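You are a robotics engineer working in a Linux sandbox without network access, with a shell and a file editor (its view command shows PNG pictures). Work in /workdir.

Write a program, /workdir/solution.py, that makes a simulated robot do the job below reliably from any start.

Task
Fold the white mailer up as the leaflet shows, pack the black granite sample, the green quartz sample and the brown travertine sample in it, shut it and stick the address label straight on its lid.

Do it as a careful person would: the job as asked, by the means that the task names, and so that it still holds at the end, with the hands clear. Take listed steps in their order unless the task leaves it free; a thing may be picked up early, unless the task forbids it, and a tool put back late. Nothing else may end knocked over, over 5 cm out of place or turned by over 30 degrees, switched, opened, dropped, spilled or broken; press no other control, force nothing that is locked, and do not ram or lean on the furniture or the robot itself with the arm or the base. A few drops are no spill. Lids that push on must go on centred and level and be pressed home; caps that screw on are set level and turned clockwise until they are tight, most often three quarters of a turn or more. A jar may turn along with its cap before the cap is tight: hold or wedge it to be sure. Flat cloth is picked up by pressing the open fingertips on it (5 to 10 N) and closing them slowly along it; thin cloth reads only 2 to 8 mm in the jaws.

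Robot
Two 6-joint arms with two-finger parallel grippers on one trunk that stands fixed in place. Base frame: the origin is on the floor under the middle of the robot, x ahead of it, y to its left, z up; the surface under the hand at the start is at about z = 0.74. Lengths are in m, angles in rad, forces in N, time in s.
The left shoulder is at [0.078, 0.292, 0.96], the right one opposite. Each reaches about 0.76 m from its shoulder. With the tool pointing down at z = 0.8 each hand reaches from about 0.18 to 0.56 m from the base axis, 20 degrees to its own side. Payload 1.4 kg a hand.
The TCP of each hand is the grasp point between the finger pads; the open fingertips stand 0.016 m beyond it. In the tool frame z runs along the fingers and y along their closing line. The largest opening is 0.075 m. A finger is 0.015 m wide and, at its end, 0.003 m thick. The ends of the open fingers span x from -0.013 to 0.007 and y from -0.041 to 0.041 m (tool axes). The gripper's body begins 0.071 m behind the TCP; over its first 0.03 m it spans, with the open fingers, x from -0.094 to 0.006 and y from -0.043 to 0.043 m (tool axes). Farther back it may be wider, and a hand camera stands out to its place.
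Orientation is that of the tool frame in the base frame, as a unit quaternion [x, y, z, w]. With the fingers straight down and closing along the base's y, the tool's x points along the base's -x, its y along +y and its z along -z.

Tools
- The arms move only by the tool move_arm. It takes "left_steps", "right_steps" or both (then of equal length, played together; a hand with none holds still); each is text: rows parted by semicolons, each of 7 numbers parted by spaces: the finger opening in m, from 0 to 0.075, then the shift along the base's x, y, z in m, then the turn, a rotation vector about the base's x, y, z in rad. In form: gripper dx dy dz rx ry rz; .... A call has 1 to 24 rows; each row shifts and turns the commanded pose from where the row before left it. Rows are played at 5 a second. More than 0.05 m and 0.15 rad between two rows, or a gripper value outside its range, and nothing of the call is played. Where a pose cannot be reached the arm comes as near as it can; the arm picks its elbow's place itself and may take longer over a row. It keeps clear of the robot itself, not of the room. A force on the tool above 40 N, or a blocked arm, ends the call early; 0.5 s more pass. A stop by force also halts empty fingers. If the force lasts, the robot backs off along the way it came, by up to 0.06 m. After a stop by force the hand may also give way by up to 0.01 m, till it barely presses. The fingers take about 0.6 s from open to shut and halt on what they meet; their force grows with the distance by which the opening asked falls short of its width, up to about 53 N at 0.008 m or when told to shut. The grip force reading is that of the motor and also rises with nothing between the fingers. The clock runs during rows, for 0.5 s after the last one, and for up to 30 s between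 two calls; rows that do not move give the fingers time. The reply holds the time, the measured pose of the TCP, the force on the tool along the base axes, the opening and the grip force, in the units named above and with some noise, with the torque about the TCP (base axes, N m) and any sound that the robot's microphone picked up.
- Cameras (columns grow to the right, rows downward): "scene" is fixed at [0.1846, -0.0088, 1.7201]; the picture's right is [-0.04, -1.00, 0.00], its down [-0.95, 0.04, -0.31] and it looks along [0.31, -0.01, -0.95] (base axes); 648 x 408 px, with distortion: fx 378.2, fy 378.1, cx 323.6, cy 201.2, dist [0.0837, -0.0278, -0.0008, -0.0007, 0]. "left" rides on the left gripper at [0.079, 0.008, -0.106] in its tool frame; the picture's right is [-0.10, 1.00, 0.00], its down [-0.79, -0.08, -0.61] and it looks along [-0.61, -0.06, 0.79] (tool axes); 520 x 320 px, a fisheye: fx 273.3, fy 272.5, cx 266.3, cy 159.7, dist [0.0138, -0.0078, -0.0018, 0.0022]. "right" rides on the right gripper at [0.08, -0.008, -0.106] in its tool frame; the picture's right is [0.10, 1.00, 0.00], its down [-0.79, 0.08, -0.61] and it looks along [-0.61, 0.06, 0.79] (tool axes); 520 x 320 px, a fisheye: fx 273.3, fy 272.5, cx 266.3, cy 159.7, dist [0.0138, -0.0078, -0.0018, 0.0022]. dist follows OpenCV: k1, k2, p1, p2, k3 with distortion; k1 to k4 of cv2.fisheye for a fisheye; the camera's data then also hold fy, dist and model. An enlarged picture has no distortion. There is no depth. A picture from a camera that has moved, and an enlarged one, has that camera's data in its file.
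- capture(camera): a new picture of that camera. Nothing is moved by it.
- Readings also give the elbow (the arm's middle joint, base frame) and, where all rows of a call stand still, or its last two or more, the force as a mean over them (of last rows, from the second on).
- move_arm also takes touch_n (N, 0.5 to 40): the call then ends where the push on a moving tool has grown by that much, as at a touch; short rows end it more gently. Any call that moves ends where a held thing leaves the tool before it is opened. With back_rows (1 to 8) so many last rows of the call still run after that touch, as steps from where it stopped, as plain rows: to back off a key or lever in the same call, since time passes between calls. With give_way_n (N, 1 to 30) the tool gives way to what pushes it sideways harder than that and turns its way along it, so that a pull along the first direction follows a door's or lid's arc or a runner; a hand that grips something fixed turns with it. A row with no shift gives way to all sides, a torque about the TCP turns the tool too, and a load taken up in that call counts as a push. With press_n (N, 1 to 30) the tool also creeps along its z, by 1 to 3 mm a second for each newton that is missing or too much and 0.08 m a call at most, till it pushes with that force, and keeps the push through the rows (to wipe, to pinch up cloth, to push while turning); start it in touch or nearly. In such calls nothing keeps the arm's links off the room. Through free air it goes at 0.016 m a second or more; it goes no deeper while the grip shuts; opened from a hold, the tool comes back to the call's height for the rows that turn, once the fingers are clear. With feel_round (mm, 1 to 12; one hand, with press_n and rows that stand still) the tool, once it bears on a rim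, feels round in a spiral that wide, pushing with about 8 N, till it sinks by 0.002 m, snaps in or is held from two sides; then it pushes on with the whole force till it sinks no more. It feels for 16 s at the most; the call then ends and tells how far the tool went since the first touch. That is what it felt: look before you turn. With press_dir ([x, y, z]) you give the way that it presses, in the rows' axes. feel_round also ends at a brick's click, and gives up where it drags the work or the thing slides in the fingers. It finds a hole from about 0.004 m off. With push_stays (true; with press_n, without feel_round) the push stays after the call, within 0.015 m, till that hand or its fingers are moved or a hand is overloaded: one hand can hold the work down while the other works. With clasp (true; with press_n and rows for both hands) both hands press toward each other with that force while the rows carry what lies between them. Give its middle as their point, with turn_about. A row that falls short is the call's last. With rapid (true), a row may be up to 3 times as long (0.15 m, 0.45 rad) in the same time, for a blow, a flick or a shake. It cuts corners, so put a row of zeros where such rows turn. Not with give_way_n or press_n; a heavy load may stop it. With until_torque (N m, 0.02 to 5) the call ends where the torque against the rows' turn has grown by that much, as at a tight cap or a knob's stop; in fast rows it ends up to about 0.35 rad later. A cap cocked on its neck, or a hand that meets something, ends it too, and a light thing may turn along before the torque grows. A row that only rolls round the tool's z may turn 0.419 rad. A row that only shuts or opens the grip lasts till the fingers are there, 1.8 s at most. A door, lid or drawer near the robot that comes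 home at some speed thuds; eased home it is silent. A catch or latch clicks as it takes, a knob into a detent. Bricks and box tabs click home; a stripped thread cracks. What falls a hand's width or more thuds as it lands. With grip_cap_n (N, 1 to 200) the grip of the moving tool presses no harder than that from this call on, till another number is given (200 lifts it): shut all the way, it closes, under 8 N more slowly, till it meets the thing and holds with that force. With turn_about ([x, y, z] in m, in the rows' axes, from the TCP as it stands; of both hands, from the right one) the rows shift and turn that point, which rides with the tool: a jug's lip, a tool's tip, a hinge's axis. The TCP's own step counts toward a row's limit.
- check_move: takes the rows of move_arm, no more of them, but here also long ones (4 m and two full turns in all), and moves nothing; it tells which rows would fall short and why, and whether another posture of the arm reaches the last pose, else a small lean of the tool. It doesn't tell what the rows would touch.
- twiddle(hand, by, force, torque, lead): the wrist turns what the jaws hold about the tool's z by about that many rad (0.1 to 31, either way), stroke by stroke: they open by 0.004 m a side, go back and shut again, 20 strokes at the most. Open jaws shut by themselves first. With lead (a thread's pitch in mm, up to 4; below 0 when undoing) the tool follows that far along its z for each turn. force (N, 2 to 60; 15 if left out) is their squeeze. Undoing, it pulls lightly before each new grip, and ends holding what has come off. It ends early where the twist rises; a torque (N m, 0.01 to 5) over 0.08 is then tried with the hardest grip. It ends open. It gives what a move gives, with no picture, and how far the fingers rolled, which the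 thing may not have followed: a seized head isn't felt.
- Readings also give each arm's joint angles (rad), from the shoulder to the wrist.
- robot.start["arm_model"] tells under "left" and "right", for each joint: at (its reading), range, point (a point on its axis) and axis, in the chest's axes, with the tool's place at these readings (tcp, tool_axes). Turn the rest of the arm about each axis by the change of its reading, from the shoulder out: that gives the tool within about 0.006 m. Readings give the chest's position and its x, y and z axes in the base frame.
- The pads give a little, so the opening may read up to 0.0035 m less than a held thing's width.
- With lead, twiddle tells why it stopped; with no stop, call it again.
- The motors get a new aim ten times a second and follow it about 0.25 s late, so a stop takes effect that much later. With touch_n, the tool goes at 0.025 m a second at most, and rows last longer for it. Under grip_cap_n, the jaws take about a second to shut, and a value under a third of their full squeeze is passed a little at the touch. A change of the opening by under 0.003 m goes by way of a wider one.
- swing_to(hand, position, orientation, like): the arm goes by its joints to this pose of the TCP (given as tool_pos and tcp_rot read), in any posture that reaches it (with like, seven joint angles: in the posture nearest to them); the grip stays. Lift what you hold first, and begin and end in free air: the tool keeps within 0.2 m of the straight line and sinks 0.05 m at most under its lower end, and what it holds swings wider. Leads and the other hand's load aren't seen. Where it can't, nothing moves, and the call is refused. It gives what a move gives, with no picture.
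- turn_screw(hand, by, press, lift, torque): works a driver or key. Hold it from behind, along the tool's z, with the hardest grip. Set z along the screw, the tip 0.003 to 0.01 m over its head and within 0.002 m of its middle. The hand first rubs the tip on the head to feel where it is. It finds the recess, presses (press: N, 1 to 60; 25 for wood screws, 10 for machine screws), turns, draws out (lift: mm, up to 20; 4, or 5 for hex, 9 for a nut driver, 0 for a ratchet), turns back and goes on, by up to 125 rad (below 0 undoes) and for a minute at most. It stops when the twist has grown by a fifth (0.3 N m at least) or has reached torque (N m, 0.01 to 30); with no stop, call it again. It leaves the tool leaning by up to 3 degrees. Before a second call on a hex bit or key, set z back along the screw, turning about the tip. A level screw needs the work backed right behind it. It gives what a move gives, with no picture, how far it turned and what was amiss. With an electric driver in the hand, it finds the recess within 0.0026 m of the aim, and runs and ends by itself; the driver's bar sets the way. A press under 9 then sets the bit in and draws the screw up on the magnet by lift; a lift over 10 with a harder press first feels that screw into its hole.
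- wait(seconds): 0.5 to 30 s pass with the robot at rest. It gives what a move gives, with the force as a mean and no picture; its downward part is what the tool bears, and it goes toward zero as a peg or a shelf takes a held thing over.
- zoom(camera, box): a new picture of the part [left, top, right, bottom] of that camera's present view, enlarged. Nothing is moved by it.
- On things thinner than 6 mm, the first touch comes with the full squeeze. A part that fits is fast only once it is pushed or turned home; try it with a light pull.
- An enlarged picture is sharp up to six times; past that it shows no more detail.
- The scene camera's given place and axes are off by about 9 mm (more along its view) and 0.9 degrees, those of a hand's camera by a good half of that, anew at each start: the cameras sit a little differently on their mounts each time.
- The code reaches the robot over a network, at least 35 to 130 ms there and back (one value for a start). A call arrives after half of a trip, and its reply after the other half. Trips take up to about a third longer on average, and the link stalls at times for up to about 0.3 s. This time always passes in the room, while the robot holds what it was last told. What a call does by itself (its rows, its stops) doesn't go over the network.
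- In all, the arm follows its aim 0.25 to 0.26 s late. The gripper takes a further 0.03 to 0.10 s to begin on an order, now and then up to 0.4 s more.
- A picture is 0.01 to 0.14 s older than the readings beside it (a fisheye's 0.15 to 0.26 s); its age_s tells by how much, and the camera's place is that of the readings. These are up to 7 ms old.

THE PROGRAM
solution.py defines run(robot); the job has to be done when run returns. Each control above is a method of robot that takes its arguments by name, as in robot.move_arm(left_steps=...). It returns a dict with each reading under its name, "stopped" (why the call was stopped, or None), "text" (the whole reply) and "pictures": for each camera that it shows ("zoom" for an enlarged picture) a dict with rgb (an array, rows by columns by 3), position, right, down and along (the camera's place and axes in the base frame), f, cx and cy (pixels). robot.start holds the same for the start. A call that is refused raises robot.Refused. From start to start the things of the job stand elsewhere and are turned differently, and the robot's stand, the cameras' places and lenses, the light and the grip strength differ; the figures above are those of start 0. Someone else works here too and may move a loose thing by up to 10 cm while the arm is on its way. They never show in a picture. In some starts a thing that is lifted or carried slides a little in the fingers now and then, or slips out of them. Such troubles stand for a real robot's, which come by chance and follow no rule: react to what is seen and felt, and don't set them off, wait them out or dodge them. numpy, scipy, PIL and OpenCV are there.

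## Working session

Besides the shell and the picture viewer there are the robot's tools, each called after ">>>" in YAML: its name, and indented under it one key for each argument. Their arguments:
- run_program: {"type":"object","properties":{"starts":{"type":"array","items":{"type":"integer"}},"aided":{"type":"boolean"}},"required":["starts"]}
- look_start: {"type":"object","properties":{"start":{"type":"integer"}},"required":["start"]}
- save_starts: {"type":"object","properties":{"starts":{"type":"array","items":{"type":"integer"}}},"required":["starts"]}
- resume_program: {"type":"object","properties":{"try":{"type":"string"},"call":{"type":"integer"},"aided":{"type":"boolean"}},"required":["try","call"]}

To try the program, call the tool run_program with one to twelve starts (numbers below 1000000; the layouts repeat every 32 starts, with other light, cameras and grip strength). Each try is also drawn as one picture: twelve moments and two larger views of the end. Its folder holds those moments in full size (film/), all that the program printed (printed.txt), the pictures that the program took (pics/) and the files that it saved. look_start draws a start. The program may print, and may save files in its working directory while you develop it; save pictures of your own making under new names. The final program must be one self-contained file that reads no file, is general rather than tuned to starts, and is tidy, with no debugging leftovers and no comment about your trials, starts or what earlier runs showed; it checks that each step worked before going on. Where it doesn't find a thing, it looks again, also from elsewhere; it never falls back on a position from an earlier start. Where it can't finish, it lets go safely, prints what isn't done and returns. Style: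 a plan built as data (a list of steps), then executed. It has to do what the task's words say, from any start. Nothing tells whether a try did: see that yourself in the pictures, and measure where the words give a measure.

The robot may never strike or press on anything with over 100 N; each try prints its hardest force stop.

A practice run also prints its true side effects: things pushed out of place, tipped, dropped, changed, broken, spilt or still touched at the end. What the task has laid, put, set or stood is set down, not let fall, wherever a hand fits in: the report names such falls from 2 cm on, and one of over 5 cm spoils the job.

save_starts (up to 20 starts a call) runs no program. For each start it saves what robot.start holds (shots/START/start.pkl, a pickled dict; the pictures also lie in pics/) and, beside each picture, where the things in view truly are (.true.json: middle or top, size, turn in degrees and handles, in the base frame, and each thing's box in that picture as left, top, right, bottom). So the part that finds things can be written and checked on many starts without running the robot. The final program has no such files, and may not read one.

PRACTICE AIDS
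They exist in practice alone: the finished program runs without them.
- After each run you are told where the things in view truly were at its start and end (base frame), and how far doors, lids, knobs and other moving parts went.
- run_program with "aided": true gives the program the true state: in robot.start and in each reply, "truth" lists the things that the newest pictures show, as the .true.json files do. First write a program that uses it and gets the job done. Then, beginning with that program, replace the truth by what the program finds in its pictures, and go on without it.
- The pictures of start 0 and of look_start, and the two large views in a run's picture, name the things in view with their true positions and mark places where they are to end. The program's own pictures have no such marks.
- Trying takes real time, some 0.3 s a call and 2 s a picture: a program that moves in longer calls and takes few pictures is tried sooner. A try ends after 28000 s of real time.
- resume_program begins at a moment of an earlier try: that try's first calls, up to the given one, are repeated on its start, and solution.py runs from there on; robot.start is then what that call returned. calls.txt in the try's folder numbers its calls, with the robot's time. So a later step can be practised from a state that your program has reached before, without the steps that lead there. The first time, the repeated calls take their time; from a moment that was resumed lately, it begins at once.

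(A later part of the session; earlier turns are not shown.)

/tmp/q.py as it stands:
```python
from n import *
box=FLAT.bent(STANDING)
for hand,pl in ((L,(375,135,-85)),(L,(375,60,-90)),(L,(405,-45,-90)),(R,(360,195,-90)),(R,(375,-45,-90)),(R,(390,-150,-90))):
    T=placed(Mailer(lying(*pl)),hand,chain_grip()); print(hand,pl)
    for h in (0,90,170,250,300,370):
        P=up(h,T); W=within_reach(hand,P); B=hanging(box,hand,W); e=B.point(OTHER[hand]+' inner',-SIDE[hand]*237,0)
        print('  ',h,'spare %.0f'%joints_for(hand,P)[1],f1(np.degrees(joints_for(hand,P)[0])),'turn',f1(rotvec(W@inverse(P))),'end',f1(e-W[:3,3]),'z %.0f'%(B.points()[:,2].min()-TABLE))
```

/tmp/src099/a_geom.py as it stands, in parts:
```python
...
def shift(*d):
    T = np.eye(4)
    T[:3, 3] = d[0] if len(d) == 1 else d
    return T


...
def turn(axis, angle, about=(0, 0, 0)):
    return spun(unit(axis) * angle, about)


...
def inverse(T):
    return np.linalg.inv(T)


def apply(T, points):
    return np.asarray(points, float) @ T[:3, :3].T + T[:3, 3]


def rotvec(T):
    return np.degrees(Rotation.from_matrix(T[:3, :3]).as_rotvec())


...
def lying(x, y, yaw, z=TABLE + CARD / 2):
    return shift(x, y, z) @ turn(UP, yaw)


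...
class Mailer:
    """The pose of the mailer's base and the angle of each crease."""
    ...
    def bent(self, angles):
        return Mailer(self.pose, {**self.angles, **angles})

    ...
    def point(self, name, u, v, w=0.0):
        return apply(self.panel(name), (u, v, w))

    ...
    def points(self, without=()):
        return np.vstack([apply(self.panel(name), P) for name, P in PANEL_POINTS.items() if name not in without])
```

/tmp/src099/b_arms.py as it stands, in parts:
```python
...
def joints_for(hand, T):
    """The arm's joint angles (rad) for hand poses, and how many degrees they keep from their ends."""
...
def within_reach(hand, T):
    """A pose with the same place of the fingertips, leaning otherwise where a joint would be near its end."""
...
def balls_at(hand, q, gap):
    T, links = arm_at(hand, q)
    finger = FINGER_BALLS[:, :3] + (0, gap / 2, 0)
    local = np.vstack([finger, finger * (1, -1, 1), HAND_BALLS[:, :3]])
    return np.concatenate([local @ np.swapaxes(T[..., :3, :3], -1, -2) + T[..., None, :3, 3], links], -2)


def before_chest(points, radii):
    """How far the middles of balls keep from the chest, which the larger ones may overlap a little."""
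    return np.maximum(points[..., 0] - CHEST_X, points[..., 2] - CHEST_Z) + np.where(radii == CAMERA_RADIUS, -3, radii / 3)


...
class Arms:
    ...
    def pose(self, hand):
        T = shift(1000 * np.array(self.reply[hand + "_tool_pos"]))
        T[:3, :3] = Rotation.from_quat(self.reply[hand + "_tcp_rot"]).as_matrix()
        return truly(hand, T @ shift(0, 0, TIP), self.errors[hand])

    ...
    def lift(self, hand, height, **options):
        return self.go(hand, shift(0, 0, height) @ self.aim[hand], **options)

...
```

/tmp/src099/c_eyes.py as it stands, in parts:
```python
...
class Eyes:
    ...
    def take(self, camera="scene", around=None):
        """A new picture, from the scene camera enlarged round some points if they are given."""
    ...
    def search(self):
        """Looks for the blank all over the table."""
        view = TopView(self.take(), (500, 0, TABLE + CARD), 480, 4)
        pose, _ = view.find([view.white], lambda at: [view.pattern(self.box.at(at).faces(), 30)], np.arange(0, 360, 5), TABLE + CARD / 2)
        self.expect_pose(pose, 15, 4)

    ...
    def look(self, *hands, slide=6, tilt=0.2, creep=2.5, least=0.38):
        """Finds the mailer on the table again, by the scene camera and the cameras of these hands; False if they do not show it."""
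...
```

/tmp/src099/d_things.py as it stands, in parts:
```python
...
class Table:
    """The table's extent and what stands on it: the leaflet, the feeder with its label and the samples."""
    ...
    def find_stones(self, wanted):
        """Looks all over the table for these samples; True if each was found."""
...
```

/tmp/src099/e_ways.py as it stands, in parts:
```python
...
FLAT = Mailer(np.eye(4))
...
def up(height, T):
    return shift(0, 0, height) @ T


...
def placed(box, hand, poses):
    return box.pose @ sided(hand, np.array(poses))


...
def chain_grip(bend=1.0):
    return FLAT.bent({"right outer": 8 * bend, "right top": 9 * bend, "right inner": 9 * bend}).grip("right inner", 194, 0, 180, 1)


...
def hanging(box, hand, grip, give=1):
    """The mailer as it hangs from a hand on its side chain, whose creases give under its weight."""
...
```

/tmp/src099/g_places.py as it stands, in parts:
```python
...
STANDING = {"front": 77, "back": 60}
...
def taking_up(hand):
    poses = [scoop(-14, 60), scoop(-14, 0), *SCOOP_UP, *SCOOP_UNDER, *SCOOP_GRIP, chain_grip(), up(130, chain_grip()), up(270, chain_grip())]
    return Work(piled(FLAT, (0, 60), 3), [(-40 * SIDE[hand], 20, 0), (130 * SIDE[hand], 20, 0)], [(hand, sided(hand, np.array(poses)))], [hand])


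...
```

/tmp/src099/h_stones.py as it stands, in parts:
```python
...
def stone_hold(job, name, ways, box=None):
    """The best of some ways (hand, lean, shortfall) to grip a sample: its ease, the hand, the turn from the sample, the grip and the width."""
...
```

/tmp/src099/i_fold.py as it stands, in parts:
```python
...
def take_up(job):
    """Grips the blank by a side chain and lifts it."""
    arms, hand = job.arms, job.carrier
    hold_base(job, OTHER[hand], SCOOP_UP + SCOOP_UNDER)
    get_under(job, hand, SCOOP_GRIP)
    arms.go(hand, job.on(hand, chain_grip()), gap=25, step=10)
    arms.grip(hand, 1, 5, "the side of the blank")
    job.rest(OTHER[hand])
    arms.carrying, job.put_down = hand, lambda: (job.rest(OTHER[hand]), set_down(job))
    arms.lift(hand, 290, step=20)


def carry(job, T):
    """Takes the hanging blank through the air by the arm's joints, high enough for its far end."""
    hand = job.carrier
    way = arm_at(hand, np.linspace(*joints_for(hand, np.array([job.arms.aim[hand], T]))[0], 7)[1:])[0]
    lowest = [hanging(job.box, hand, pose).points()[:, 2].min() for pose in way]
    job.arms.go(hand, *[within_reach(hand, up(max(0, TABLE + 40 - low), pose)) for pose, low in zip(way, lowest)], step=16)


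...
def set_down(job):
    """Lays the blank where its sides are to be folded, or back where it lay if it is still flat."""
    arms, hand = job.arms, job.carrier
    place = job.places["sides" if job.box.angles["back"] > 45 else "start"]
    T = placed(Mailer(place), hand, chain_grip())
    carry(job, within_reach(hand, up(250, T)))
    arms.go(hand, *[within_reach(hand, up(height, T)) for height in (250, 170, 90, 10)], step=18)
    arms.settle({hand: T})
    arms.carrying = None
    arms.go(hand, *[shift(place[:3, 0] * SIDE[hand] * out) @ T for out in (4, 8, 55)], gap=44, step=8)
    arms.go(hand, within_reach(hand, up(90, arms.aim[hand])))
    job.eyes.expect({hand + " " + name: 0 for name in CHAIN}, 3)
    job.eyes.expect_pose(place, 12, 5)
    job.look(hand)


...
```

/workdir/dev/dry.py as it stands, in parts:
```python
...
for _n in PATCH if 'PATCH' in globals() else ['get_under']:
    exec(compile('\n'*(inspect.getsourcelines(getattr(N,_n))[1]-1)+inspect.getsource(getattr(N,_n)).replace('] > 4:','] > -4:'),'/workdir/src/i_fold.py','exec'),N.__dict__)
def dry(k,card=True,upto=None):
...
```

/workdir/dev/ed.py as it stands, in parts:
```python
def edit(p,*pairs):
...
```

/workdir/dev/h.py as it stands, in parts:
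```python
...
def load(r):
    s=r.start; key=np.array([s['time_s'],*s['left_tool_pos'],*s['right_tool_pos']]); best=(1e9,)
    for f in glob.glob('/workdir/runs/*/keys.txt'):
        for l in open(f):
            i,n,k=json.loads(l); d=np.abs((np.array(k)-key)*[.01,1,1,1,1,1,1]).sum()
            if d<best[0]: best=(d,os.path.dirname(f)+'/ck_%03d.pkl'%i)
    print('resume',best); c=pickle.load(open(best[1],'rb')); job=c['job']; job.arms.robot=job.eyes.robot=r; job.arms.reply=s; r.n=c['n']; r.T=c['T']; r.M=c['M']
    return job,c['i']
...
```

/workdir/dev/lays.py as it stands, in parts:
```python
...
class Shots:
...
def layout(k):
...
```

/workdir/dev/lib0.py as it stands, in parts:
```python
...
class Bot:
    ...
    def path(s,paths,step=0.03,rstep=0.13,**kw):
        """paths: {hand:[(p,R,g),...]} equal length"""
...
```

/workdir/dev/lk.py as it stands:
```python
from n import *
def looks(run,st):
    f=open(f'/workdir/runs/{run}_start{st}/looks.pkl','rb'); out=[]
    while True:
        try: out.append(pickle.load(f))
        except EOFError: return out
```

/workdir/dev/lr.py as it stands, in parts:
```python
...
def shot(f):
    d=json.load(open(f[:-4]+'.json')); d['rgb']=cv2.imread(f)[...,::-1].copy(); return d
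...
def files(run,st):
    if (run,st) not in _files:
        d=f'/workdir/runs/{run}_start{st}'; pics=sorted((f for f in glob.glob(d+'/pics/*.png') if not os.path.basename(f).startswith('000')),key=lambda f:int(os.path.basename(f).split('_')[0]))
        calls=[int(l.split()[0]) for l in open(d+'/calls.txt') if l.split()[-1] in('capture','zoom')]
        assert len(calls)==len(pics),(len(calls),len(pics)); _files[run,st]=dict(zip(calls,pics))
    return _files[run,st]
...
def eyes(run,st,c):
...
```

View /tmp/v.png

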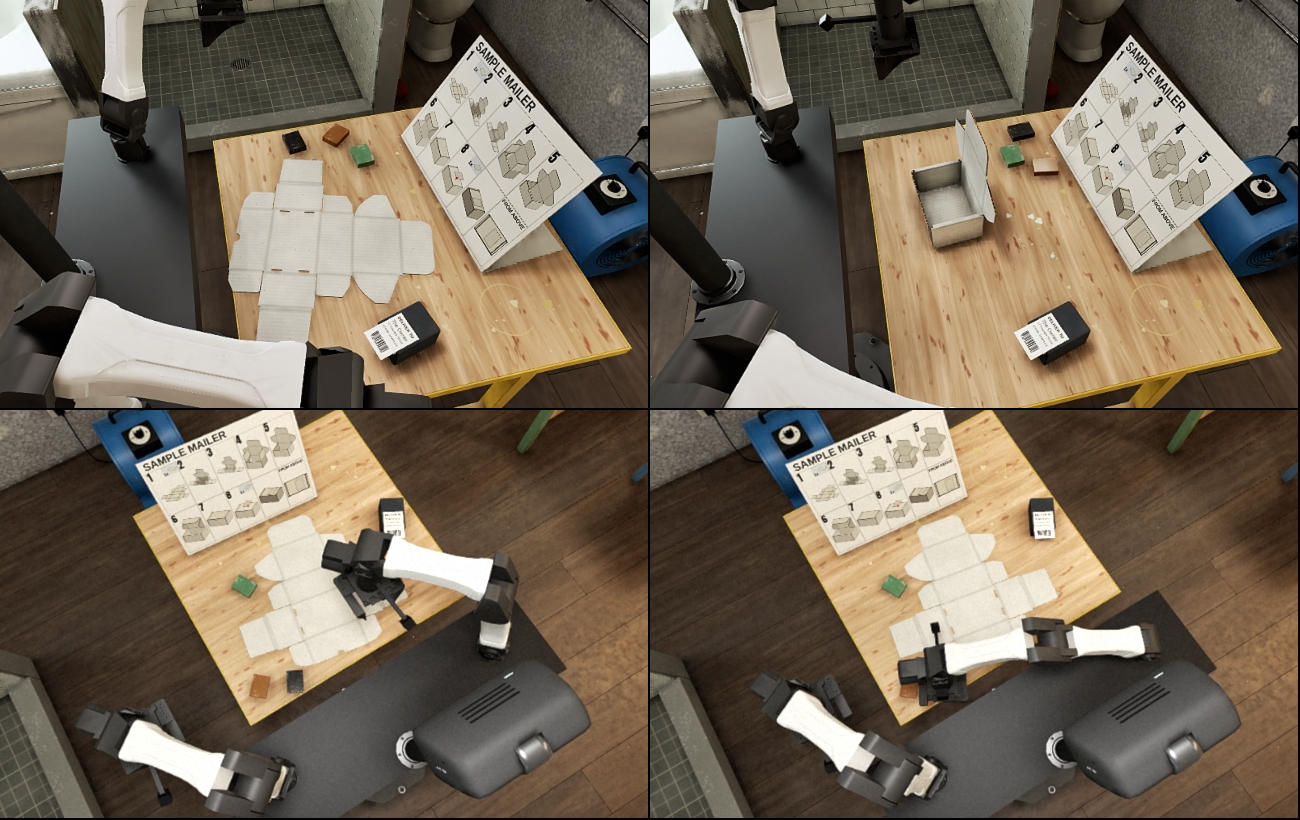

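```bash
cd /workdir/dev && cat lays.py; sed -n 1,25p lr.py; cat n.py | head -30; grep -h "robot's body" ../runs/09*/log.txt | cut -c1-60 | wc -l; python3 - < /tmp/q.py; sed -n '/^def tool/,/^def /p;/^def stone_grip/,/^def /p;/^def chain_grip/,/^def /p;/^def sided/,/^def /p' ../src/*.py; awk '/== 34/{f=1} f' ../runs/099_start16/log.txt | sed -n '/\[22[0-9] /,/\[241 /p' | cut -c1-150
```

```text
import sys; sys.path.insert(0,'/workdir/dev')
from n import *
class Shots:
    Refused=RuntimeError
    def __init__(s,k): s.start=pickle.load(open(f'/workdir/shots/{k}/start.pkl','rb'))
    def capture(s,camera): return s.start
    def zoom(s,camera,box): return {'pictures':{'zoom':s.start['pictures']['scene']}}
def layout(k):
    r=Shots(k); job=Job(r); e=job.eyes; T={t['name']:t for t in json.load(open(f'/workdir/shots/{k}/pics/000_scene.true.json'))['things']}
    for h in SIDE:
        f=f'/workdir/shots/{k}/pics/000_{h}.true.json'; T={**{t['name']:t for t in json.load(open(f))['things']},**T}
    P=lambda n,z=TABLE: lying(*(1000*np.array(T[n]['centre'][:2])),T[n]['yaw'],z)
    try: d=pickle.load(open(f'/tmp/lay{k}.pkl','rb'))
    except Exception:
        e.search(np.arange(0,360,5)); e.learn([e.take(around=e.box.points())]); G=P('white mailer',741.5)@inverse(e.box.pose); t=Table(e)
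        d=dict(low=t.low+G[:2,3]*0+(P('white mailer')-e.box.pose)[:2,3],high=t.high+(P('white mailer')-e.box.pose)[:2,3],leaflet=apply(G,t.leaflet),wood=t.wood); pickle.dump(d,open(f'/tmp/lay{k}.pkl','wb'))
    t=Table.__new__(Table); t.__dict__.update(d); t.eyes=e; t.stones={n:P(n) for n in STONES}; t.label=P('address label',800); t.feeder=t.label@shift(0,36,-60)
    e.box=Mailer(P('white mailer',741.5)); job.table=t
    for h in SIDE:
        X=REST[h]@shift(0,0,-TIP); job.arms.reply[h+'_tool_pos']=X[:3,3]/1000; job.arms.reply[h+'_tcp_rot']=Rotation.from_matrix(X[:3,:3]).as_quat()
    job.arms.unload(L,R)
    return job
"""replay of recorded looks: from lr import *"""
from n import *
import os,re as _re
from lk import looks
def shot(f):
    d=json.load(open(f[:-4]+'.json')); d['rgb']=cv2.imread(f)[...,::-1].copy(); return d
_files={}
def files(run,st):
    if (run,st) not in _files:
        d=f'/workdir/runs/{run}_start{st}'; pics=sorted((f for f in glob.glob(d+'/pics/*.png') if not os.path.basename(f).startswith('000')),key=lambda f:int(os.path.basename(f).split('_')[0]))
        calls=[int(l.split()[0]) for l in open(d+'/calls.txt') if l.split()[-1] in('capture','zoom')]
        assert len(calls)==len(pics),(len(calls),len(pics)); _files[run,st]=dict(zip(calls,pics))
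    return _files[run,st]
class FakeArms:
    def __init__(s,b): s.b=b
    def balls(s,h): return s.b[h]
    def correct(s,*a): pass
def eyes(run,st,c):
    e=Eyes.__new__(Eyes); e.arms=FakeArms(c['balls']); e.box=c['box']; e.errors=c['errors'].copy(); e.doubt=c['doubt'].astype(float); e.doubt=(e.doubt+e.doubt.T)/2+1e-6*np.eye(64); e.changed=dict(c['changed']); e.mount=c['mount']; e.pictures=[]
    F=[files(run,st)[k] for k in range(c['n0']+1,c['n']+1)]
    def take(camera='scene',around=None):
        want='zoom' if around is not None else camera; f=[x for x in F if x.endswith(want+'.png')]
        if not f: raise KeyError(want)
        p=Picture(shot(f[0]),camera); p.file=f[0]; p.pose=e.camera_pose(p,e.errors)
        for h in SIDE: p.blot(h,c['balls'][h])
import sys,glob,pickle,json,time
for _f in sorted(glob.glob('/workdir/src/[a-y]_*.py')): exec(compile(open(_f).read(),_f,'exec'))
np.set_printoptions(precision=1,suppress=True,linewidth=200)
_s=open('/workdir/dev/aid.py').read(); _s=_s[_s.index('NAMES='):].replace('def posed','def _posed')
exec(_s)
BOXED_={'front':85,'back':88,'right front ear':90,'right back ear':90,'left front ear':90,'left back ear':90,'right outer':90,'right top':88,'right inner':92,'left outer':90,'left top':93,'left inner':86}
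def down(x,y,z): return frame((x,y,z),-UP,EY)
16
left (375, 135, -85)
   0 spare 17 (30 62 88 71 -54 47) turn (-0 -0 0) end (24 -270 -331) z -304
   90 spare 5 (30 49 89 83 -54 47) turn (0 -0 0) end (26 -269 -331) z -215
   170 spare -9 (30 41 83 97 -54 47) turn (8 -13 0) end (103 -237 -341) z -157
   250 spare -25 (30 36 72 113 -54 47) turn (17 -30 0) end (192 -209 -322) z -70
   300 spare -36 (30 37 60 124 -54 47) turn (23 -40 -0) end (241 -199 -295) z 0
   370 spare -62 (30 48 24 150 -54 47) turn (34 -57 -0) end (301 -198 -236) z 121
left (375, 60, -90)
   0 spare 28 (18 59 93 60 -59 36) turn (0 0 -0) end (-0 -271 -331) z -304
   90 spare 15 (18 46 93 73 -59 36) turn (0 0 -0) end (-0 -271 -331) z -214
   170 spare 1 (18 37 87 87 -59 36) turn (1 -4 0) end (24 -265 -334) z -141
   250 spare -15 (18 33 76 103 -59 36) turn (7 -21 0) end (119 -250 -327) z -68
   300 spare -27 (18 33 64 115 -59 36) turn (10 -32 -0) end (176 -246 -304) z -3
   370 spare -49 (18 41 34 137 -59 36) turn (16 -51 0) end (249 -253 -242) z 117
left (405, -45, -90)
   0 spare 24 (1 54 101 28 -64 3) turn (-0 -0 0) end (0 -271 -331) z -304
   90 spare 24 (1 40 100 42 -64 3) turn (-0 0 0) end (-0 -271 -331) z -214
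   170 spare 24 (1 32 94 57 -64 3) turn (-0 0 0) end (-0 -271 -331) z -134
   250 spare 15 (1 27 82 73 -64 3) turn (-0 0 0) end (0 -271 -331) z -54
   300 spare 3 (1 27 70 85 -64 3) turn (0 -2 -0) end (11 -271 -331) z -6
   370 spare -17 (1 34 44 105 -64 3) turn (0 -22 -0) end (121 -277 -303) z 75
right (360, 195, -90)
   0 spare 32 (22 49 120 -26 56 43) turn (0 -0 0) end (0 271 -330) z -304
   90 spare 32 (22 32 120 -10 56 43) turn (0 0 0) end (-0 271 -330) z -214
   170 spare 32 (22 20 115 7 56 43) turn (0 -0 0) end (-0 271 -330) z -134
   250 spare 32 (22 14 104 24 56 43) turn (0 0 0) end (-0 271 -330) z -54
   300 spare 32 (22 12 95 35 56 43) turn (0 -0 0) end (0 271 -330) z -4
   370 spare 32 (22 13 77 52 56 43) turn (0 0 0) end (-0 271 -330) z 66
right (375, -45, -90)
   0 spare 28 (-15 57 95 56 60 -32) turn (-0 -0 0) end (-0 271 -330) z -304
   90 spare 19 (-15 44 96 69 60 -32) turn (-0 -0 0) end (-0 271 -330) z -214
   170 spare 5 (-15 36 90 83 60 -32) turn (-0 -0 0) end (1 271 -330) z -134
   250 spare -11 (-15 31 78 99 60 -32) turn (-5 -17 -0) end (98 256 -329) z -67
   300 spare -23 (-15 31 67 111 60 -32) turn (-8 -28 -0) end (157 252 -309) z -5
   370 spare -44 (-15 38 39 132 60 -32) turn (-13 -47 -0) end (233 258 -252) z 110
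right (390, -150, -90)
   0 spare 2 (-29 72 67 86 52 -51) turn (-1 -3 -0) end (15 265 -335) z -311
   90 spare -8 (-29 60 68 96 52 -51) turn (-6 -12 -0) end (69 245 -344) z -237
   170 spare -21 (-29 53 62 109 52 -51) turn (-13 -23 0) end (133 225 -340) z -162
   250 spare -38 (-29 52 46 126 52 -51) turn (-21 -38 0) end (209 208 -312) z -65
   300 spare -60 (-29 62 14 148 52 -51) turn (-31 -57 -0) end (280 204 -256) z 32
   370 spare -67 (-29 56 14 155 52 -51) turn (-34 -63 0) end (294 206 -237) z 119
def sided(hand, T):
    """A pose given for the right hand in the mailer's frame, mirrored if it is for the left."""
    return T if hand == R else np.diag([-1, 1, 1, 1.0]) @ T @ np.diag([1, -1, 1, 1.0])


def tool(at, out, ahead, spin):
def tool(at, out, ahead, spin):
    """A right hand that leans outward and toward +v; at spin 0 its jaws close along u, at 90 along v."""
    z = -unit([np.tan(np.radians(out)), np.tan(np.radians(ahead)), 1])
    return frame(at, z, np.cross(z, heading(spin - 90)))


def along_outline(outline, step):
def chain_grip(bend=1.0):
    return FLAT.bent({"right outer": 8 * bend, "right top": 9 * bend, "right inner": 9 * bend}).grip("right inner", 194, 0, 180, 1)


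def chain_push(angle):
def stone_grip(lean=30, short=3):
    """The jaws across a sample whose foot is at the origin."""
    return tool((0, -short, 0), 0, -lean, 0)


def flap_grip(box, angle):
[220 353s]     L (308 85 1054) d (2 0 6 -0 -1 -0) F (-0 -1 0) g2.0
[220 353s]     R (390 -142 970) d (-4 0 -0 0 1 -0) F (2 1 1) g2.0
[220 353s]   T  (411 -61 992) (-66 31 28) front=87 LO=-6 LT=-6 LI=-14 RO=-5
[221 354s]     R (393 -141 972) d (-1 1 2 0 0 0) F (-2 0 -0) g40.0
[221 354s]   T  (416 -40 966) (-67 31 41) front=79 LO=-6 LT=-11 LI=-20 RO=-5
[222 356s]     R (376 -188 1022) d (1 -1 1 0 0 0) F (1 1 -2) g40.0
[222 356s]   T  (415 -40 966) (-67 31 41) front=79 LO=-6 LT=-11 LI=-20 RO=-5
[223 360s]     R (279 -440 918) d (-1 0 -2 -0 -0 1) F (-0 1 -0) g40.0
[223 360s]   T  (415 -40 966) (-67 31 41) front=79 LO=-6 LT=-11 LI=-20 RO=-5?
[224 365s]     L (298 136 1115) d (-1 0 2 -0 -1 1) F (2 -0 0) g2.0
[224 365s]   T  (260 -19 1011) (-66 -41 54) front=79 LO=-5 LT=-8 LI=-16 RO=-5?
[225 366s]     L (298 136 1113) d (-0 -0 1 -0 0 -0) F (-3 -2 -2) g2.0
[225 366s]   T  (258 -18 1010) (-67 -42 55) front=79 LO=-5 LT=-8 LI=-16 RO=-5?
[227 373s]     L (355 157 848) d (0 -0 5 -1 -1 1) F (2 2 -2) g2.0
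[227 373s]   T  (373 -33 827) (89 -38 170) front=79 back=124 lid=10 LO=2 LT=3 LI=-3 LBE=-3 RO=-5?
[229 394s]     L (265 138 1033) d (-0 -0 0 -0 0 -0) F (-2 -2 -1) g2.0
[229 394s]   T  (242 -28 942) (-71 -38 43) front=79 back=60 LO=-3 LT=-6 LI=-13 LBE=-2 RO=-5?
[231 401s]     L (355 324 1128) d (-3 -0 2 1 2 0) F (-2 -3 -3) g2.0
[231 401s]   T  (476 263 993) (-109 46 89) front=79 back=69 LO=-4 LT=-5 LI=-12 RO=-5?
[232 406s]     L (356 321 785) d (-2 -3 9 -1 2 -0) F (-2 -1 2) g2.0
[232 406s]   T  (379 133 788) (-83 0 -7) front=79 back=68 LT=14 LI=17 RO=-5? RT=-33 RI=-14
[233 407s]     L (357 324 767) d (-1 -1 0 -0 0 -0) F (-1 -1 1) g2.0
[233 407s]   T  (379 137 786) (-83 2 -13) front=79 back=68 LO=2 LT=14 LI=22 RO=-5? RT=-40 RI=-14
[234 409s]     L (355 378 765) d (2 -1 -2 -0 -1 -0) F (-2 -2 2) g44.5
[234 409s]   T  (384 99 803) (-84 -0 31) front=79 back=67 LO=-2 LI=4 RO=-135 RT=-16
[235 411s]     L (356 381 850) d (3 2 -7 1 -1 -0) F (2 4 -1) g44.5
[235 411s]   T  (386 83 829) (-84 0 46) front=79 back=67 LO=-2 LI=4 RO=-115 RT=-16
[241 411s] look l 0.21 FAILED (386 83 -84) front=79 back=67 LO=-2 LI=4 RO=-115 RT=-16 | err (-11 52 -1) front:-2 back:-7 RO:+115 RT:+17 8.3s
```

```bash
cd /workdir/dev && grep -n "robot's body" ../runs/09*/log.txt | cut -c1-40,100-220 | grep -v start20; cat > /tmp/q.py <<'E'
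from lays import *
import lays
from lr import shot
import os
# layouts 16..27 from first unobstructed scene pictures of run 099
for k in range(16,28):
    d=f'/workdir/runs/099_start{k}/pics/'
    p=shot(sorted((f for f in glob.glob(d+'*scene.png') if not f.endswith('000_scene.png')),key=lambda f:int(os.path.basename(f).split('_')[0]))[0])
    r=Shots(k); r.start['pictures']['scene']=p
    for h in SIDE:
        X=REST[h]@shift(0,0,-TIP); r.start[h+'_tool_pos']=X[:3,3]/1000; r.start[h+'_tcp_rot']=Rotation.from_matrix(X[:3,:3]).as_quat()
    job=Job(r); e=job.eyes; T={t['name']:t for t in json.load(open(f'/workdir/shots/{k}/pics/000_scene.true.json'))['things']}
    P=lambda n,z=TABLE: lying(*(1000*np.array(T[n]['centre'][:2])),T[n]['yaw'],z)
    e.search(); e.look(creep=0); G=P('white mailer',741.5)@inverse(e.box.pose); t=Table(e); s=(P('white mailer')-e.box.pose)[:2,3]
    pickle.dump(dict(low=t.low+s,high=t.high+s,leaflet=apply(G,t.leaflet),wood=t.wood),open(f'/tmp/lay{k}.pkl','wb'))
job=layout(20); name=STONES[0]
for way in ANY_WAY:
    ease,hand,yaw,grip,w=stone_hold(job,name,[way]); T=job.table.stones[name]@turn(UP,yaw)@grip
    b=balls_at(hand,joints_for(hand,T)[0],72); c=before_chest(b,RADII)-RADII; i=c.argmin()
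    print(way,'%.1f'%ease,yaw,'chest %.1f'%c[i],i,f1(b[i]),RADII[i],'spare %.0f'%joints_for(hand,T)[1])
E
python3 - < /tmp/q.py
```

```text
../runs/094_start6/log.txt:355:left handw 11: the arm would meet the robot's body; short by 0.002 m and 0.052 rad)
../runs/098_start110/log.txt:52:[351 605he arm can: row 1 (row 1: the arm would meet the robot's body; short by 0.0 m and 0.0 rad)
../runs/098_start110/log.txt:61:[355 610he arm can: row 1 (row 1: the arm would meet the robot's body; short by 0.0 m and 0.0 rad)
../runs/098_start110/log.txt:70:[359 615he arm can: row 1 (row 1: the arm would meet the robot's body; short by 0.0 m and 0.0 rad)
('left', 30, 3) 17.6 90 chest 21.8 19 (200 154 834) 16.0 spare 21
('left', 15, 2) 14.4 90 chest 10.4 19 (189 133 822) 16.0 spare 33
('left', 0, 0) 29.6 270 chest 25.6 28 (219 84 871) 22.0 spare 31
('left', -15, 0) 22.4 180 chest 22.6 28 (216 183 889) 22.0 spare 46
('left', 40, 5) 6.1 90 chest 30.7 19 (209 171 839) 16.0 spare 11
('left', 46, 10) 18.6 108 chest 32.4 19 (211 170 841) 16.0 spare 25
('left', 50, 14) 11.8 108 chest 34.3 19 (213 181 841) 16.0 spare 19
('right', 30, 3) 7.0 0 chest 28.6 9 (207 132 834) 16.0 spare 13
('right', 15, 2) 7.6 0 chest 7.2 9 (186 143 822) 16.0 spare 14
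('right', 0, 0) -5.9 180 chest -9.9 28 (183 200 871) 22.0 spare 14
('right', -15, 0) 7.3 180 chest 22.6 28 (216 183 889) 22.0 spare 12
('right', 40, 5) 4.2 0 chest 45.3 9 (224 123 839) 16.0 spare 10
('right', 46, 10) 16.3 -9 chest 52.3 9 (231 120 841) 16.0 spare 21
('right', 50, 14) 15.2 -9 chest 61.1 9 (240 113 841) 16.0 spare 20
```

```bash
cd /workdir && python3 - <<'E'
import sys; sys.path.insert(0,'dev')
from ed import edit
edit('src/e_ways.py',('def chain_push(angle):','''def chain_arc():
    """Grips on a side chain as the blank is raised while its far end stays on the table."""
    return np.array([shift(-inward, 0, height) @ chain_grip() for inward, height in ((0, 10), (17, 90), (50, 170), (100, 250), (135, 300))])


def chain_push(angle):'''))
edit('src/i_fold.py',('    arms.lift(hand, 290, step=20)\n','    arms.go(hand, *[within_reach(hand, T) for T in job.on(hand, chain_arc()[1:])], step=20)\n'),
('''    T = placed(Mailer(place), hand, chain_grip())
    carry(job, within_reach(hand, up(250, T)))
    arms.go(hand, *[within_reach(hand, up(height, T)) for height in (250, 170, 90, 10)], step=18)
''','''    T = placed(Mailer(place), hand, chain_grip())
    way = [within_reach(hand, pose) for pose in placed(Mailer(place), hand, chain_arc()[::-1])]
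    carry(job, way[0])
    arms.go(hand, *way, step=18)
'''))
edit('src/g_places.py',('chain_grip(), up(130, chain_grip()), up(270, chain_grip())]','chain_grip(), *chain_arc()[2:4]]'))
E
sed -n '/^def placed/,/^def /p;/^def facing/,/^def /p;/^def up(/,/^def /p' src/*.py
cd dev; cat > /tmp/q.py <<'E'
from lr import *
box=FLAT.bent(STANDING)
for hand,pl in ((L,(375,135,-85)),(L,(350,0,-90)),(R,(360,195,-90)),(R,(390,-150,-90))):
    print(hand,pl)
    for P in placed(Mailer(lying(*pl)),hand,chain_arc())[1:]:
        W=within_reach(hand,P); B=hanging(box,hand,W); e=B.point(OTHER[hand]+' inner',-SIDE[hand]*237,0)
        print('  ',f1(P[:3,3]),'spare %.0f'%joints_for(hand,P)[1],'turn',f1(rotvec(W@inverse(P))),'end',f1(e),'z %.0f'%(B.points()[:,2].min()-TABLE))
F=files('099',21); print({k:os.path.basename(v) for k,v in F.items() if 178<k<190 or k>424})
E
python3 - < /tmp/q.py
```

```text
def up(height, T):
    return shift(0, 0, height) @ T


def behind(distance, T):
def facing(box, hand):
    """The mailer at the origin, mirrored for the left hand, so that the hand's own side is the right one."""
    def other_side(name):
        first = name.split()[0]
        return name.replace(first, OTHER[first]) if hand == L and first in SIDE else name

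    return Mailer(np.eye(4), {other_side(name): angle for name, angle in box.angles.items()})


def placed(box, hand, poses):
def placed(box, hand, poses):
    return box.pose @ sided(hand, np.array(poses))


def sliding(x, keys, rows):
left (375, 135, -85)
   (360 307 857) spare 8 turn (-0 -0 0) end (384 38 526) z -214
   (363 275 937) spare 2 turn (1 -3 0) end (402 10 603) z -139
   (367 225 1017) spare -0 turn (1 -5 0) end (422 -38 684) z -61
   (370 190 1067) spare 0 turn (1 -5 -0) end (421 -76 736) z -8
left (350, 0, -90)
   (350 173 857) spare 25 turn (-0 -0 0) end (350 -98 526) z -214
   (350 140 937) spare 24 turn (-0 -0 0) end (350 -131 606) z -134
   (350 90 1017) spare 25 turn (-0 0 0) end (350 -181 686) z -54
   (350 55 1067) spare 27 turn (0 0 0) end (350 -216 736) z -4
right (360, 195, -90)
   (360 22 857) spare 33 turn (0 0 0) end (360 293 526) z -214
   (360 55 937) spare 36 turn (0 0 -0) end (360 326 606) z -134
   (360 105 1017) spare 41 turn (-0 0 -0) end (360 376 686) z -54
   (360 140 1067) spare 39 turn (0 0 0) end (360 411 736) z -4
right (390, -150, -90)
   (390 -323 857) spare -4 turn (-4 -8 -0) end (439 -69 516) z -231
   (390 -290 937) spare -10 turn (-6 -14 -0) end (470 -40 598) z -153
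   (390 -240 1017) spare -14 turn (-5 -19 0) end (496 15 689) z -66
   (390 -205 1067) spare -15 turn (-4 -20 -0) end (503 57 748) z -9
{179: '205_left.png', 180: '206_zoom.png', 182: '209_zoom.png', 183: '210_zoom.png', 184: '211_scene.png', 185: '212_zoom.png', 186: '213_scene.png', 188: '216_right.png', 189: '217_zoom.png', 428: '473_zoom.png', 431: '476_zoom.png', 432: '477_scene.png', 433: '478_scene.png', 434: '479_zoom.png', 435: '480_zoom.png', 436: '481_scene.png', 437: '482_zoom.png', 438: '483_zoom.png', 439: '484_scene.png'}
```

```bash
cd /workdir/dev; cat > /tmp/q.py <<'E'
from lr import *
import __main__, n as N
job=pickle.load(open('/workdir/runs/099_start21/ck_070.pkl','rb'))['job']
class Rb:
    def capture(s,camera): return {'pictures':{'scene':s.p}}
    def zoom(s,camera,box): return {'pictures':{'zoom':s.p}}
rb=Rb(); job.eyes.robot=rb; job.arms.balls=lambda h:balls_at(h,joints_for(h,REST[h])[0],30)
print({n:f1(p[:2,3]) for n,p in job.table.stones.items()})
sn=Table._stone_near
def dbg(s,pic,pose,taken,grain):
    o=sn(s,pic,pose,taken,grain); print('  from',f1(pose[:2,3]),'->',f1(o[0][:2,3]),'%.2f'%o[1],o[2]); return o
Table._stone_near=dbg
for f,box in (('213_scene',Mailer(lying(353,0,-90))),('477_scene',job.eyes.box)):
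    rb.p=shot('/workdir/runs/099_start21/pics/%s.png'%f); keep=job.eyes.box; job.eyes.box=box
    print(job.table.find_stones(list(STONES)))
    for xy in ((645,223),): dbg(job.table,job.eyes.take(),lying(*xy,0),[],1.2)
    job.eyes.box=keep
im=cv2.imread('/workdir/runs/099_start21/pics/213_scene.png')[90:200,310:440]; cv2.imwrite('/tmp/v.png',cv2.resize(im,None,fx=5,fy=5,interpolation=cv2.INTER_CUBIC))
E
python3 - < /tmp/q.py; sed -n '/^def edge_ways/,/^def /p' ../src/c_eyes.py; grep -h "^\[.*stone " ../runs/099_start*/log.txt | grep False | cut -c1-100
```

```text
{'green quartz sample': '(561 287)', 'brown travertine sample': '(604 362)', 'black granite sample': '(865 -43)'}
  from (854 -39) -> (876 -95) 0.57 [-1.2 -1.3 -0.1]
  from (599 351) -> (605 361) 1.09 [ 0.3  0.7 -1.9]
  from (560 267) -> (561 285) 1.24 [ 2.5  1.3 -0.8]
  from (815 -54) -> (850 -98) 0.61 [-1.2 -1.3 -0.1]
  from (881 -90) -> (864 -46) 0.79 [0.9 1.1 0. ]
  from (782 -66) -> (794 -50) 0.46 [ 0.9  1.  -0. ]
  from (821 -96) -> (796 -52) 0.49 [ 0.9  1.  -0.2]
  from (872 -3) -> (931 -11) 0.48 [ 5.2  4.8 -2.6]
  from (905 21) -> (930 -14) 0.49 [ 5.8  5.3 -2.4]
  from (641 195) -> (631 231) 0.45 [ 0.1  0.2 -0. ]
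  from (218 417) -> (249 451) 0.39 [ 1.   1.3 -0.7]
  from (248 417) -> (280 452) 0.39 [ 0.9  1.2 -0.8]
True
  from (645 223) -> (632 231) 0.54 [0.2 0.3 0. ]
  from (854 -39) -> (876 -95) 0.57 [-1.3 -1.3 -0.1]
  from (599 351) -> (605 361) 1.09 [ 0.3  0.7 -1.9]
  from (560 264) -> (561 286) 1.24 [ 2.6  1.3 -0.8]
  from (815 -54) -> (850 -98) 0.61 [-1.2 -1.3 -0.1]
  from (470 60) -> (470 95) 0.31 [-0.5 -0.5 -0.6]
  from (872 -6) -> (930 -13) 0.50 [ 5.   4.6 -2.6]
  from (875 -90) -> (864 -46) 0.78 [0.8 1.1 0. ]
  from (782 -66) -> (794 -50) 0.47 [ 0.9  1.  -0. ]
  from (821 -96) -> (796 -52) 0.49 [ 0.9  1.  -0.2]
  from (485 90) -> (467 86) 0.26 [-0.5 -0.4 -0.6]
  from (905 21) -> (935 -3) 0.49 [ 5.6  5.2 -2.3]
  from (218 417) -> (249 451) 0.39 [ 1.   1.2 -0.7]
True
  from (645 223) -> (632 231) 0.56 [0.2 0.4 0. ]
def edge_ways(layers, faint):
    """The cosine and sine of twice the way of each edge in an image, faded out where the edge is faint."""
    down, right = np.gradient(cv2.GaussianBlur(layers.astype(np.float32), (0, 0), 0.8).reshape(*layers.shape[:2], -1), axis=(0, 1))
    return np.array([(down ** 2 - right ** 2).sum(2), (2 * down * right).sum(2)]) / ((down ** 2 + right ** 2).sum(2) + faint ** 2)


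class TopView:
    """A picture laid out on a level plane, with x down the rows and y along them."""

    def __init__(self, picture, middle, reach, grain):
        self.middle, self.grain, self.eye = np.array(middle, float), grain, picture.pose[:3, 3]
        self.half = int(reach / grain)
        self.points = self.middle + grain * np.mgrid[-self.half:self.half + 1, -self.half:self.half + 1, :1].transpose(1, 2, 3, 0)[:, :, 0]
        pixels = picture.pixels(self.points)
        self.known = picture.shows(pixels)
        self.rgb = picture.sample(picture.rgb, pixels)
        self.tint, _, self.light = np.moveaxis(picture.sample(picture.layers, pixels), -1, 0)
        self.grey = np.clip((self.tint - picture.white + 0.22) / 0.08, -1, 1)
        self.white = np.where(self.light > 85, self.grey, -1)

    def cover(self, shapes, rim=0):
        """What convex shapes hide, with a rim round it."""
        mask = np.zeros(self.known.shape, np.uint8)
        for points in shapes:
            rays = points - self.eye
            spots = (self.eye + rays * (self.middle[2] - self.eye[2]) / np.minimum(rays[:, 2:], -20) - self.middle) / self.grain + self.half
            cv2.fillConvexPoly(mask, cv2.convexHull(np.round(16 * spots[:, 1::-1]).astype(np.int32)), 1, shift=4)
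        return cv2.distanceTransform(1 - mask, cv2.DIST_L2, 5) * self.grain <= rim if rim else mask > 0

    def pattern(self, shapes, rim):
        """Positive on the shapes and negative round them."""
        within = self.cover(shapes)
        around = self.cover(shapes, rim) & ~within
        return within / within.sum() - around / around.sum()

    def outline(self, shapes):
        """Two patterns that go with the fields of edge_ways."""
        ways = edge_ways(self.cover(shapes), 1)
        ways *= np.hypot(*ways) > 0.01
        return list(ways / np.hypot(*ways).sum())

    def find(self, fields, patterns, yaws, height, reach=np.inf):
        """The level pose at which the patterns, made for a pose, agree best with the fields, and how well."""
        best = (None, -np.inf)
        for yaw in yaws:
            pose, score = lying(*self.middle[:2], yaw, height), np.where(np.linalg.norm(self.points - self.middle, axis=2) > reach, -9.0, 0)
            for field, pattern in zip(fields, patterns(pose)):
                size = np.abs(np.argwhere(pattern) - self.half).max()
                kernel = pattern[self.half - size:self.half + size + 1, self.half - size:self.half + size + 1]
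                score += cv2.filter2D((field * self.known).astype(np.float32), -1, kernel, borderType=cv2.BORDER_CONSTANT)
            if score.max() > best[1]:
                best = (lying(*self.points.reshape(-1, 3)[score.argmax(), :2], yaw, height), score.max())
        return best


# ---------------------------------------------------------------- knowing where things are

UNKNOWNS = {"pose": slice(0, 6), "creases": slice(6, 22), "scene": slice(22, 28), L: slice(28, 46), R: slice(46, 64)}
ARM_DOUBT = [4, 4, 7, 0.6, 0.6, 0.6] + [0.7, 0.8, 1, 2, 2, 2] + [7, 5, 2.5, 0.3, 0.7, 0.3]
FIRST_DOUBT = np.r_[15, 15, 0.1, 0.03, 0.03, 4, np.full(16, 0.1), 7, 7, 10, 0.8, 0.8, 0.8, ARM_DOUBT, ARM_DOUBT]
FINGERTIP = np.array([3.7, 1.6, 0])


class Eyes:
    """A Kalman filter for the mailer's pose and creases and the errors of cameras and arms, fed with edges."""

    def __init__(self, robot, arms):
        self.robot, self.arms = robot, arms
        self.box = Mailer(lying(430, 0, -90))
        self.errors = np.zeros(len(FIRST_DOUBT))
        self.doubt = np.diag(FIRST_DOUBT ** 2)
        self.mount = {hand: inverse(arms.pose(hand)) @ Picture(robot.start["pictures"][hand]).given for hand in SIDE}
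        self.whole = Picture(robot.start["pictures"]["scene"])
        self.changed = {}
        self.loose = dict.fromkeys(CREASES, 1.0)
        self.pictures = []

    def camera_pose(self, picture, errors):
        own = errors[UNKNOWNS[picture.camera]]
        if picture.camera == "scene":
            return nudge(own, picture.given[:3, 3]) @ picture.given
        mount = self.mount[picture.camera]
        return truly(picture.camera, picture.given @ inverse(mount), own[6:]) @ mount @ nudge(own[:6])

    def take(self, camera="scene", around=None):
        """A new picture, from the scene camera enlarged round some points if they are given."""
        if around is None:
            picture = Picture(self.robot.capture(camera=camera)["pictures"][camera], camera)
        else:
            self.whole.pose = self.camera_pose(self.whole, self.errors)
            pixels, size = self.whole.pixels(around), np.array(self.whole.rgb.shape[1::-1])
            low = np.clip(pixels.min(0) - 16, 0, size - 40)
            high = np.clip(pixels.max(0) + 16, low + 39, size - 1)
            picture = Picture(self.robot.zoom(camera="scene", box=[int(c) for c in (*low, *high)])["pictures"]["zoom"])
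        picture.pose = self.camera_pose(picture, self.errors)
        for hand in SIDE:
            picture.blot(hand, self.arms.balls(hand))
        return picture

    def _edges(self, picture, box):
        """The mailer's edges in view: points, pixels, normals, pixels moved per mm, whether plain or steep, and panel names."""
        points, ways, across, plain, names = mailer_edges(box, picture.pose[:3, 3])
        pixels = picture.pixels(points)
        normals = (picture.pixels(points + 0.1 * ways) - pixels)[:, ::-1] * (1, -1)
        normals /= np.linalg.norm(normals, axis=1)[:, None] + 1e-12
        scale = ((picture.pixels(points + 0.1 * across) - pixels) * normals).sum(1, keepdims=True) / 0.1
        seen, steep = picture.shows(pixels), np.isin(names, [name for name in PANELS if abs(box.panel(name)[2, 2]) < 0.5])
        return [part[seen] for part in (points, pixels, normals * np.sign(scale), np.abs(scale) * across, plain, steep, names)]

    def _gains(self, picture, box, errors, points, slopes, names):
        """How far each edge moves in the picture with each of the unknowns."""
        def turning(axis, about):
            return (np.cross(np.radians(axis), points - about) * slopes).sum(1)

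        gains = np.zeros((len(points), len(errors)))
        gains[:, :3] = slopes @ box.pose[:3, :3]
        gains[:, 3:6] = np.transpose([turning(axis, box.pose[:3, 3]) for axis in box.pose[:3, :3].T])
        for i, crease in enumerate(CREASES, 6):
            _, at, out, _ = PANELS[crease]
            moved = np.isin(names, [name for name in PANELS if hangs_on(name, crease)])
            gains[:, i] = moved * turning(box.panel(crease)[:3, :3] @ (out[1], -out[0], 0), box.point(crease, *at))
        here = self.camera_pose(picture, errors)
        for i in np.arange(len(errors))[UNKNOWNS[picture.camera]]:
            step = between(here, self.camera_pose(picture, errors + 0.01 * np.eye(len(errors))[i])) / 0.01
            gains[:, i] = -slopes @ step[:3] - turning(step[3:], here[:3, 3])
        return gains

    def _fit(self, pictures):
        """The mailer, errors and doubt that the pictures lead to, and the share of the edges that they bear out."""
        count = len(self.errors)
        root = np.linalg.cholesky(self.doubt + 1e-9 * np.eye(count))
        z = np.zeros(count + 6 * len(pictures))

        def state():
            change = root @ z[:count]
            angles = {name: self.box.angles[name] + more for name, more in zip(CREASES, change[UNKNOWNS["creases"]])}
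            return Mailer(self.box.pose @ nudge(change[:6]), angles), self.errors + change

        for tries, reach in ((48, 2.5), (16, 1), (1, 0.3), (1, 0.1)):
            box, errors = state()
            rows = []
            for k, picture in enumerate(pictures):
                own = slice(count + 6 * k, count + 6 * k + 6)
                shake = np.repeat((0.3, 0.01) if picture.camera == "scene" else (0.8, 0.2), 3)
                pose = self.camera_pose(picture, errors)
                picture.pose = nudge(z[own] * shake, pose[:3, 3]) @ pose
                points, pixels, normals, slopes, plain, steep, names = self._edges(picture, box)
                if len(points) >= 20:
                    gains = np.zeros((len(points), len(z)))
                    gains[:, :count] = self._gains(picture, box, errors, points, slopes, names) @ root
                    gains[:, own] = -np.c_[slopes, np.cross(points - pose[:3, 3], np.radians(slopes))] * shake
                    found = picture.edges_near(pixels, normals, 4 + reach * np.linalg.norm(gains, axis=1), plain, steep)
                    rows.append((gains, *found, np.hypot(0.7, 0.5 * np.linalg.norm(slopes, axis=1)), plain))
            if not rows:
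                return self.box, self.errors, self.doubt, 0.0
            gains, offsets, strengths, noise, plain = (np.concatenate(part) for part in zip(*rows))
            _, sizes, basis = np.linalg.svd(gains, full_matrices=False)
            basis = basis[sizes > 0.05]
            found, weights, agreement = match(gains @ basis.T, offsets, strengths, noise, basis @ z, tries)
            z = found @ basis
        left = np.linalg.inv((gains.T * weights) @ gains + np.eye(len(z)))[:count, :count]
        return *state(), root @ left @ root.T, np.sum(agreement[plain] > 0.2) / (plain.sum() + 8)

    def _likeness(self, pictures, box, panels):
        """How well the pictures bear out some of the panels."""
        total = 0
        for picture in pictures:
            _, pixels, normals, slopes, plain, steep, names = self._edges(picture, box)
            own = np.isin(names, panels)
            if own.any():
                width = 1 + 1.3 * np.linalg.norm(slopes[own], axis=1)
                offsets, strengths = picture.edges_near(pixels[own], normals[own], 3 * width, plain[own], steep[own])
                likely = (strengths * np.exp(-0.5 * (offsets / width[:, None]) ** 2)).max(1)
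                total += np.sum((likely - 0.4) * np.where(plain[own], 1, 0.3))
        return total

    def _scan(self):
        """Like _fit for the hands' pictures and a new one, after trying out the angles of the creases that were worked on."""
        pictures = self.pictures + [self.take(around=self.box.points())]
        left = sorted(self.changed, key=CREASES.index)
        while left:
            crease, box = left.pop(0), self._fit(pictures)[0]
            angles, expected = self.changed[crease]
            panels = [name for name in PANELS if hangs_on(name, crease) and not any(hangs_on(name, other) for other in left)]
            scores = [self._likeness(pictures, box.bent({crease: angle}), panels) for angle in angles]
            self.box = self.box.bent({crease: angles[np.argmax(np.maximum(scores, 0) - np.minimum(np.abs(angles - expected) / 8, 4))]})
        return self._fit(pictures)

    def _accept(self, box, errors, doubt):
        self.box, self.errors, self.doubt = box, errors, doubt
        for hand in SIDE:
            self.arms.correct(hand, errors[UNKNOWNS[hand]][6:])

    def _forget(self, index, spread):
        self.doubt[index], self.doubt[:, index] = 0, 0
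        self.doubt[index, index] = np.square(spread)

    def expect(self, angles, spread=10, or_as_before=False):
        """Notes the angles that creases should have now."""
        for crease, angle in angles.items():
            self._forget(6 + CREASES.index(crease), spread)
            if or_as_before:
                low, high = sorted((angle, self.box.angles[crease]))
                self.changed[crease] = np.arange(max(low - 15, -10), min(high + 25, 96 if crease in ENDS else 180), 2.5), angle
        self.box = self.box.bent(angles)

    def fix(self, angles):
        """Notes the angles that creases keep from now on."""
        self.expect(angles, 1)
        self.loose.update(dict.fromkeys(angles, 0))

    def expect_pose(self, pose, slide, twist, tilt=0.2):
        self.box = self.box.at(pose)
        self._forget(np.arange(6), (slide, slide, 1.5 * tilt, tilt, tilt, twist))

    def search(self):
        """Looks for the blank all over the table."""
        view = TopView(self.take(), (500, 0, TABLE + CARD), 480, 4)
        pose, _ = view.find([view.white], lambda at: [view.pattern(self.box.at(at).faces(), 30)], np.arange(0, 360, 5), TABLE + CARD / 2)
        self.expect_pose(pose, 15, 4)

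    def search_round(self, pose, reach, twist):
        """Looks for the mailer round a pose."""
        def patterns(at):
            faces = self.box.at(at).faces()
            return [view.pattern(faces, 30) / 2] + view.outline(faces)

        view = TopView(self.take(), pose[:3, 3], 480, 4)
        fields = [view.grey, *edge_ways(np.dstack([100 * view.tint, 30 * np.log(view.light + 12)]), 3)]
        self.expect_pose(view.find(fields, patterns, yaw_of(pose) + np.arange(-twist, twist + 1, 5), pose[2, 3], reach)[0], 18, 4)

    def look(self, *hands, slide=6, tilt=0.2, creep=2.5, least=0.38):
        """Finds the mailer on the table again, by the scene camera and the cameras of these hands; False if they do not show it."""
        before = lying(*self.box.pose[:2, 3], yaw_of(self.box.pose))
        self.box = self.box.at(before)
        self._forget([2, 3, 4], 0)
        self.doubt[:22, :22] += np.diag(np.r_[slide, slide, 1.5 * tilt, tilt, tilt, slide / 2, creep * np.array(list(self.loose.values()))] ** 2)
        self.pictures = [self.take(hand) for hand in hands]
        prior = self.box, self.errors, self.doubt.copy()
        found = self._scan()
        for enough, reach, twist in ((0.6, 130, 40), (least, 250, 180)):
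            if found[-1] < enough:
                self.search_round(before, reach, twist)
                found = max(found, self._scan(), key=lambda fit: fit[-1] + 0.05 * (fit is found))
        self.support = found[-1]
        if self.support < least:
            self._accept(*prior)
            return False
        self._accept(*found[:-1])
        self.changed = {}
        return True

    def look_aloft(self, guesses, hand):
        """How the mailer hangs in the air, from some guesses; the first of them if the pictures do not tell."""
        prior = self.box, self.errors, self.doubt.copy()
        pictures, fits = [self.take(hand), self.take(around=np.vstack([box.points() for box in guesses]))], []
        self._forget(np.arange(22), [6, 6, 6, 3, 3, 5] + [3] * 16)
        for self.box in guesses:
            fits.append(self._fit(pictures))
        self._accept(*prior)
        box, _, _, self.support = max(fits, key=lambda fit: fit[-1] + 0.05 * (fit is fits[0]))
        return box if self.support > 0.45 else guesses[0]

    def learn_fingertips(self, hand, pictures):
        """Sets a hand's camera right by where its open fingertips are in pictures with changing backgrounds."""
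        picture, light = pictures[0], np.max([picture.layers[..., 2] for picture in pictures], 0)
        own = np.arange(UNKNOWNS[hand].start, UNKNOWNS[hand].start + 6)

        def pixel(tip, errors):
            picture.pose = self.mount[hand] @ nudge(errors)
            return picture.pixels(tip)

        for side in (-1, 1):
            tip = (FINGERTIP + (0, WIDE / 2, 0)) * (1, side, 1)
            guess = pixel(tip, self.errors[own])
            spots = guess + np.mgrid[-16:16:0.25, -16:16:0.25].T
            dark = picture.sample(light, spots) < 150
            if dark[:8].any() or not dark[-8:].any():
                continue
            top = np.argmax(dark.any(1))
            found = np.array([spots[top:top + 6][dark[top:top + 6]][:, 0].mean(), spots[top, 0, 1]])
            gains = np.zeros((2, len(self.errors)))
            gains[:, own] = np.transpose([pixel(tip, self.errors[own] + 0.01 * e) - guess for e in np.eye(6)]) / 0.01
            trust = self.doubt @ gains.T @ np.linalg.inv(gains @ self.doubt @ gains.T + 0.7 ** 2 * np.eye(2))
            change = trust @ (found - guess)
            self._accept(self.box.at(self.box.pose @ nudge(change[:6])), self.errors + change, self.doubt - trust @ gains @ self.doubt)
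[339 582s] stone black scene False (271 217) err(1 0 -1)
[428 707s] stone black scene False (865 -43) err(243 -396 -1)
```

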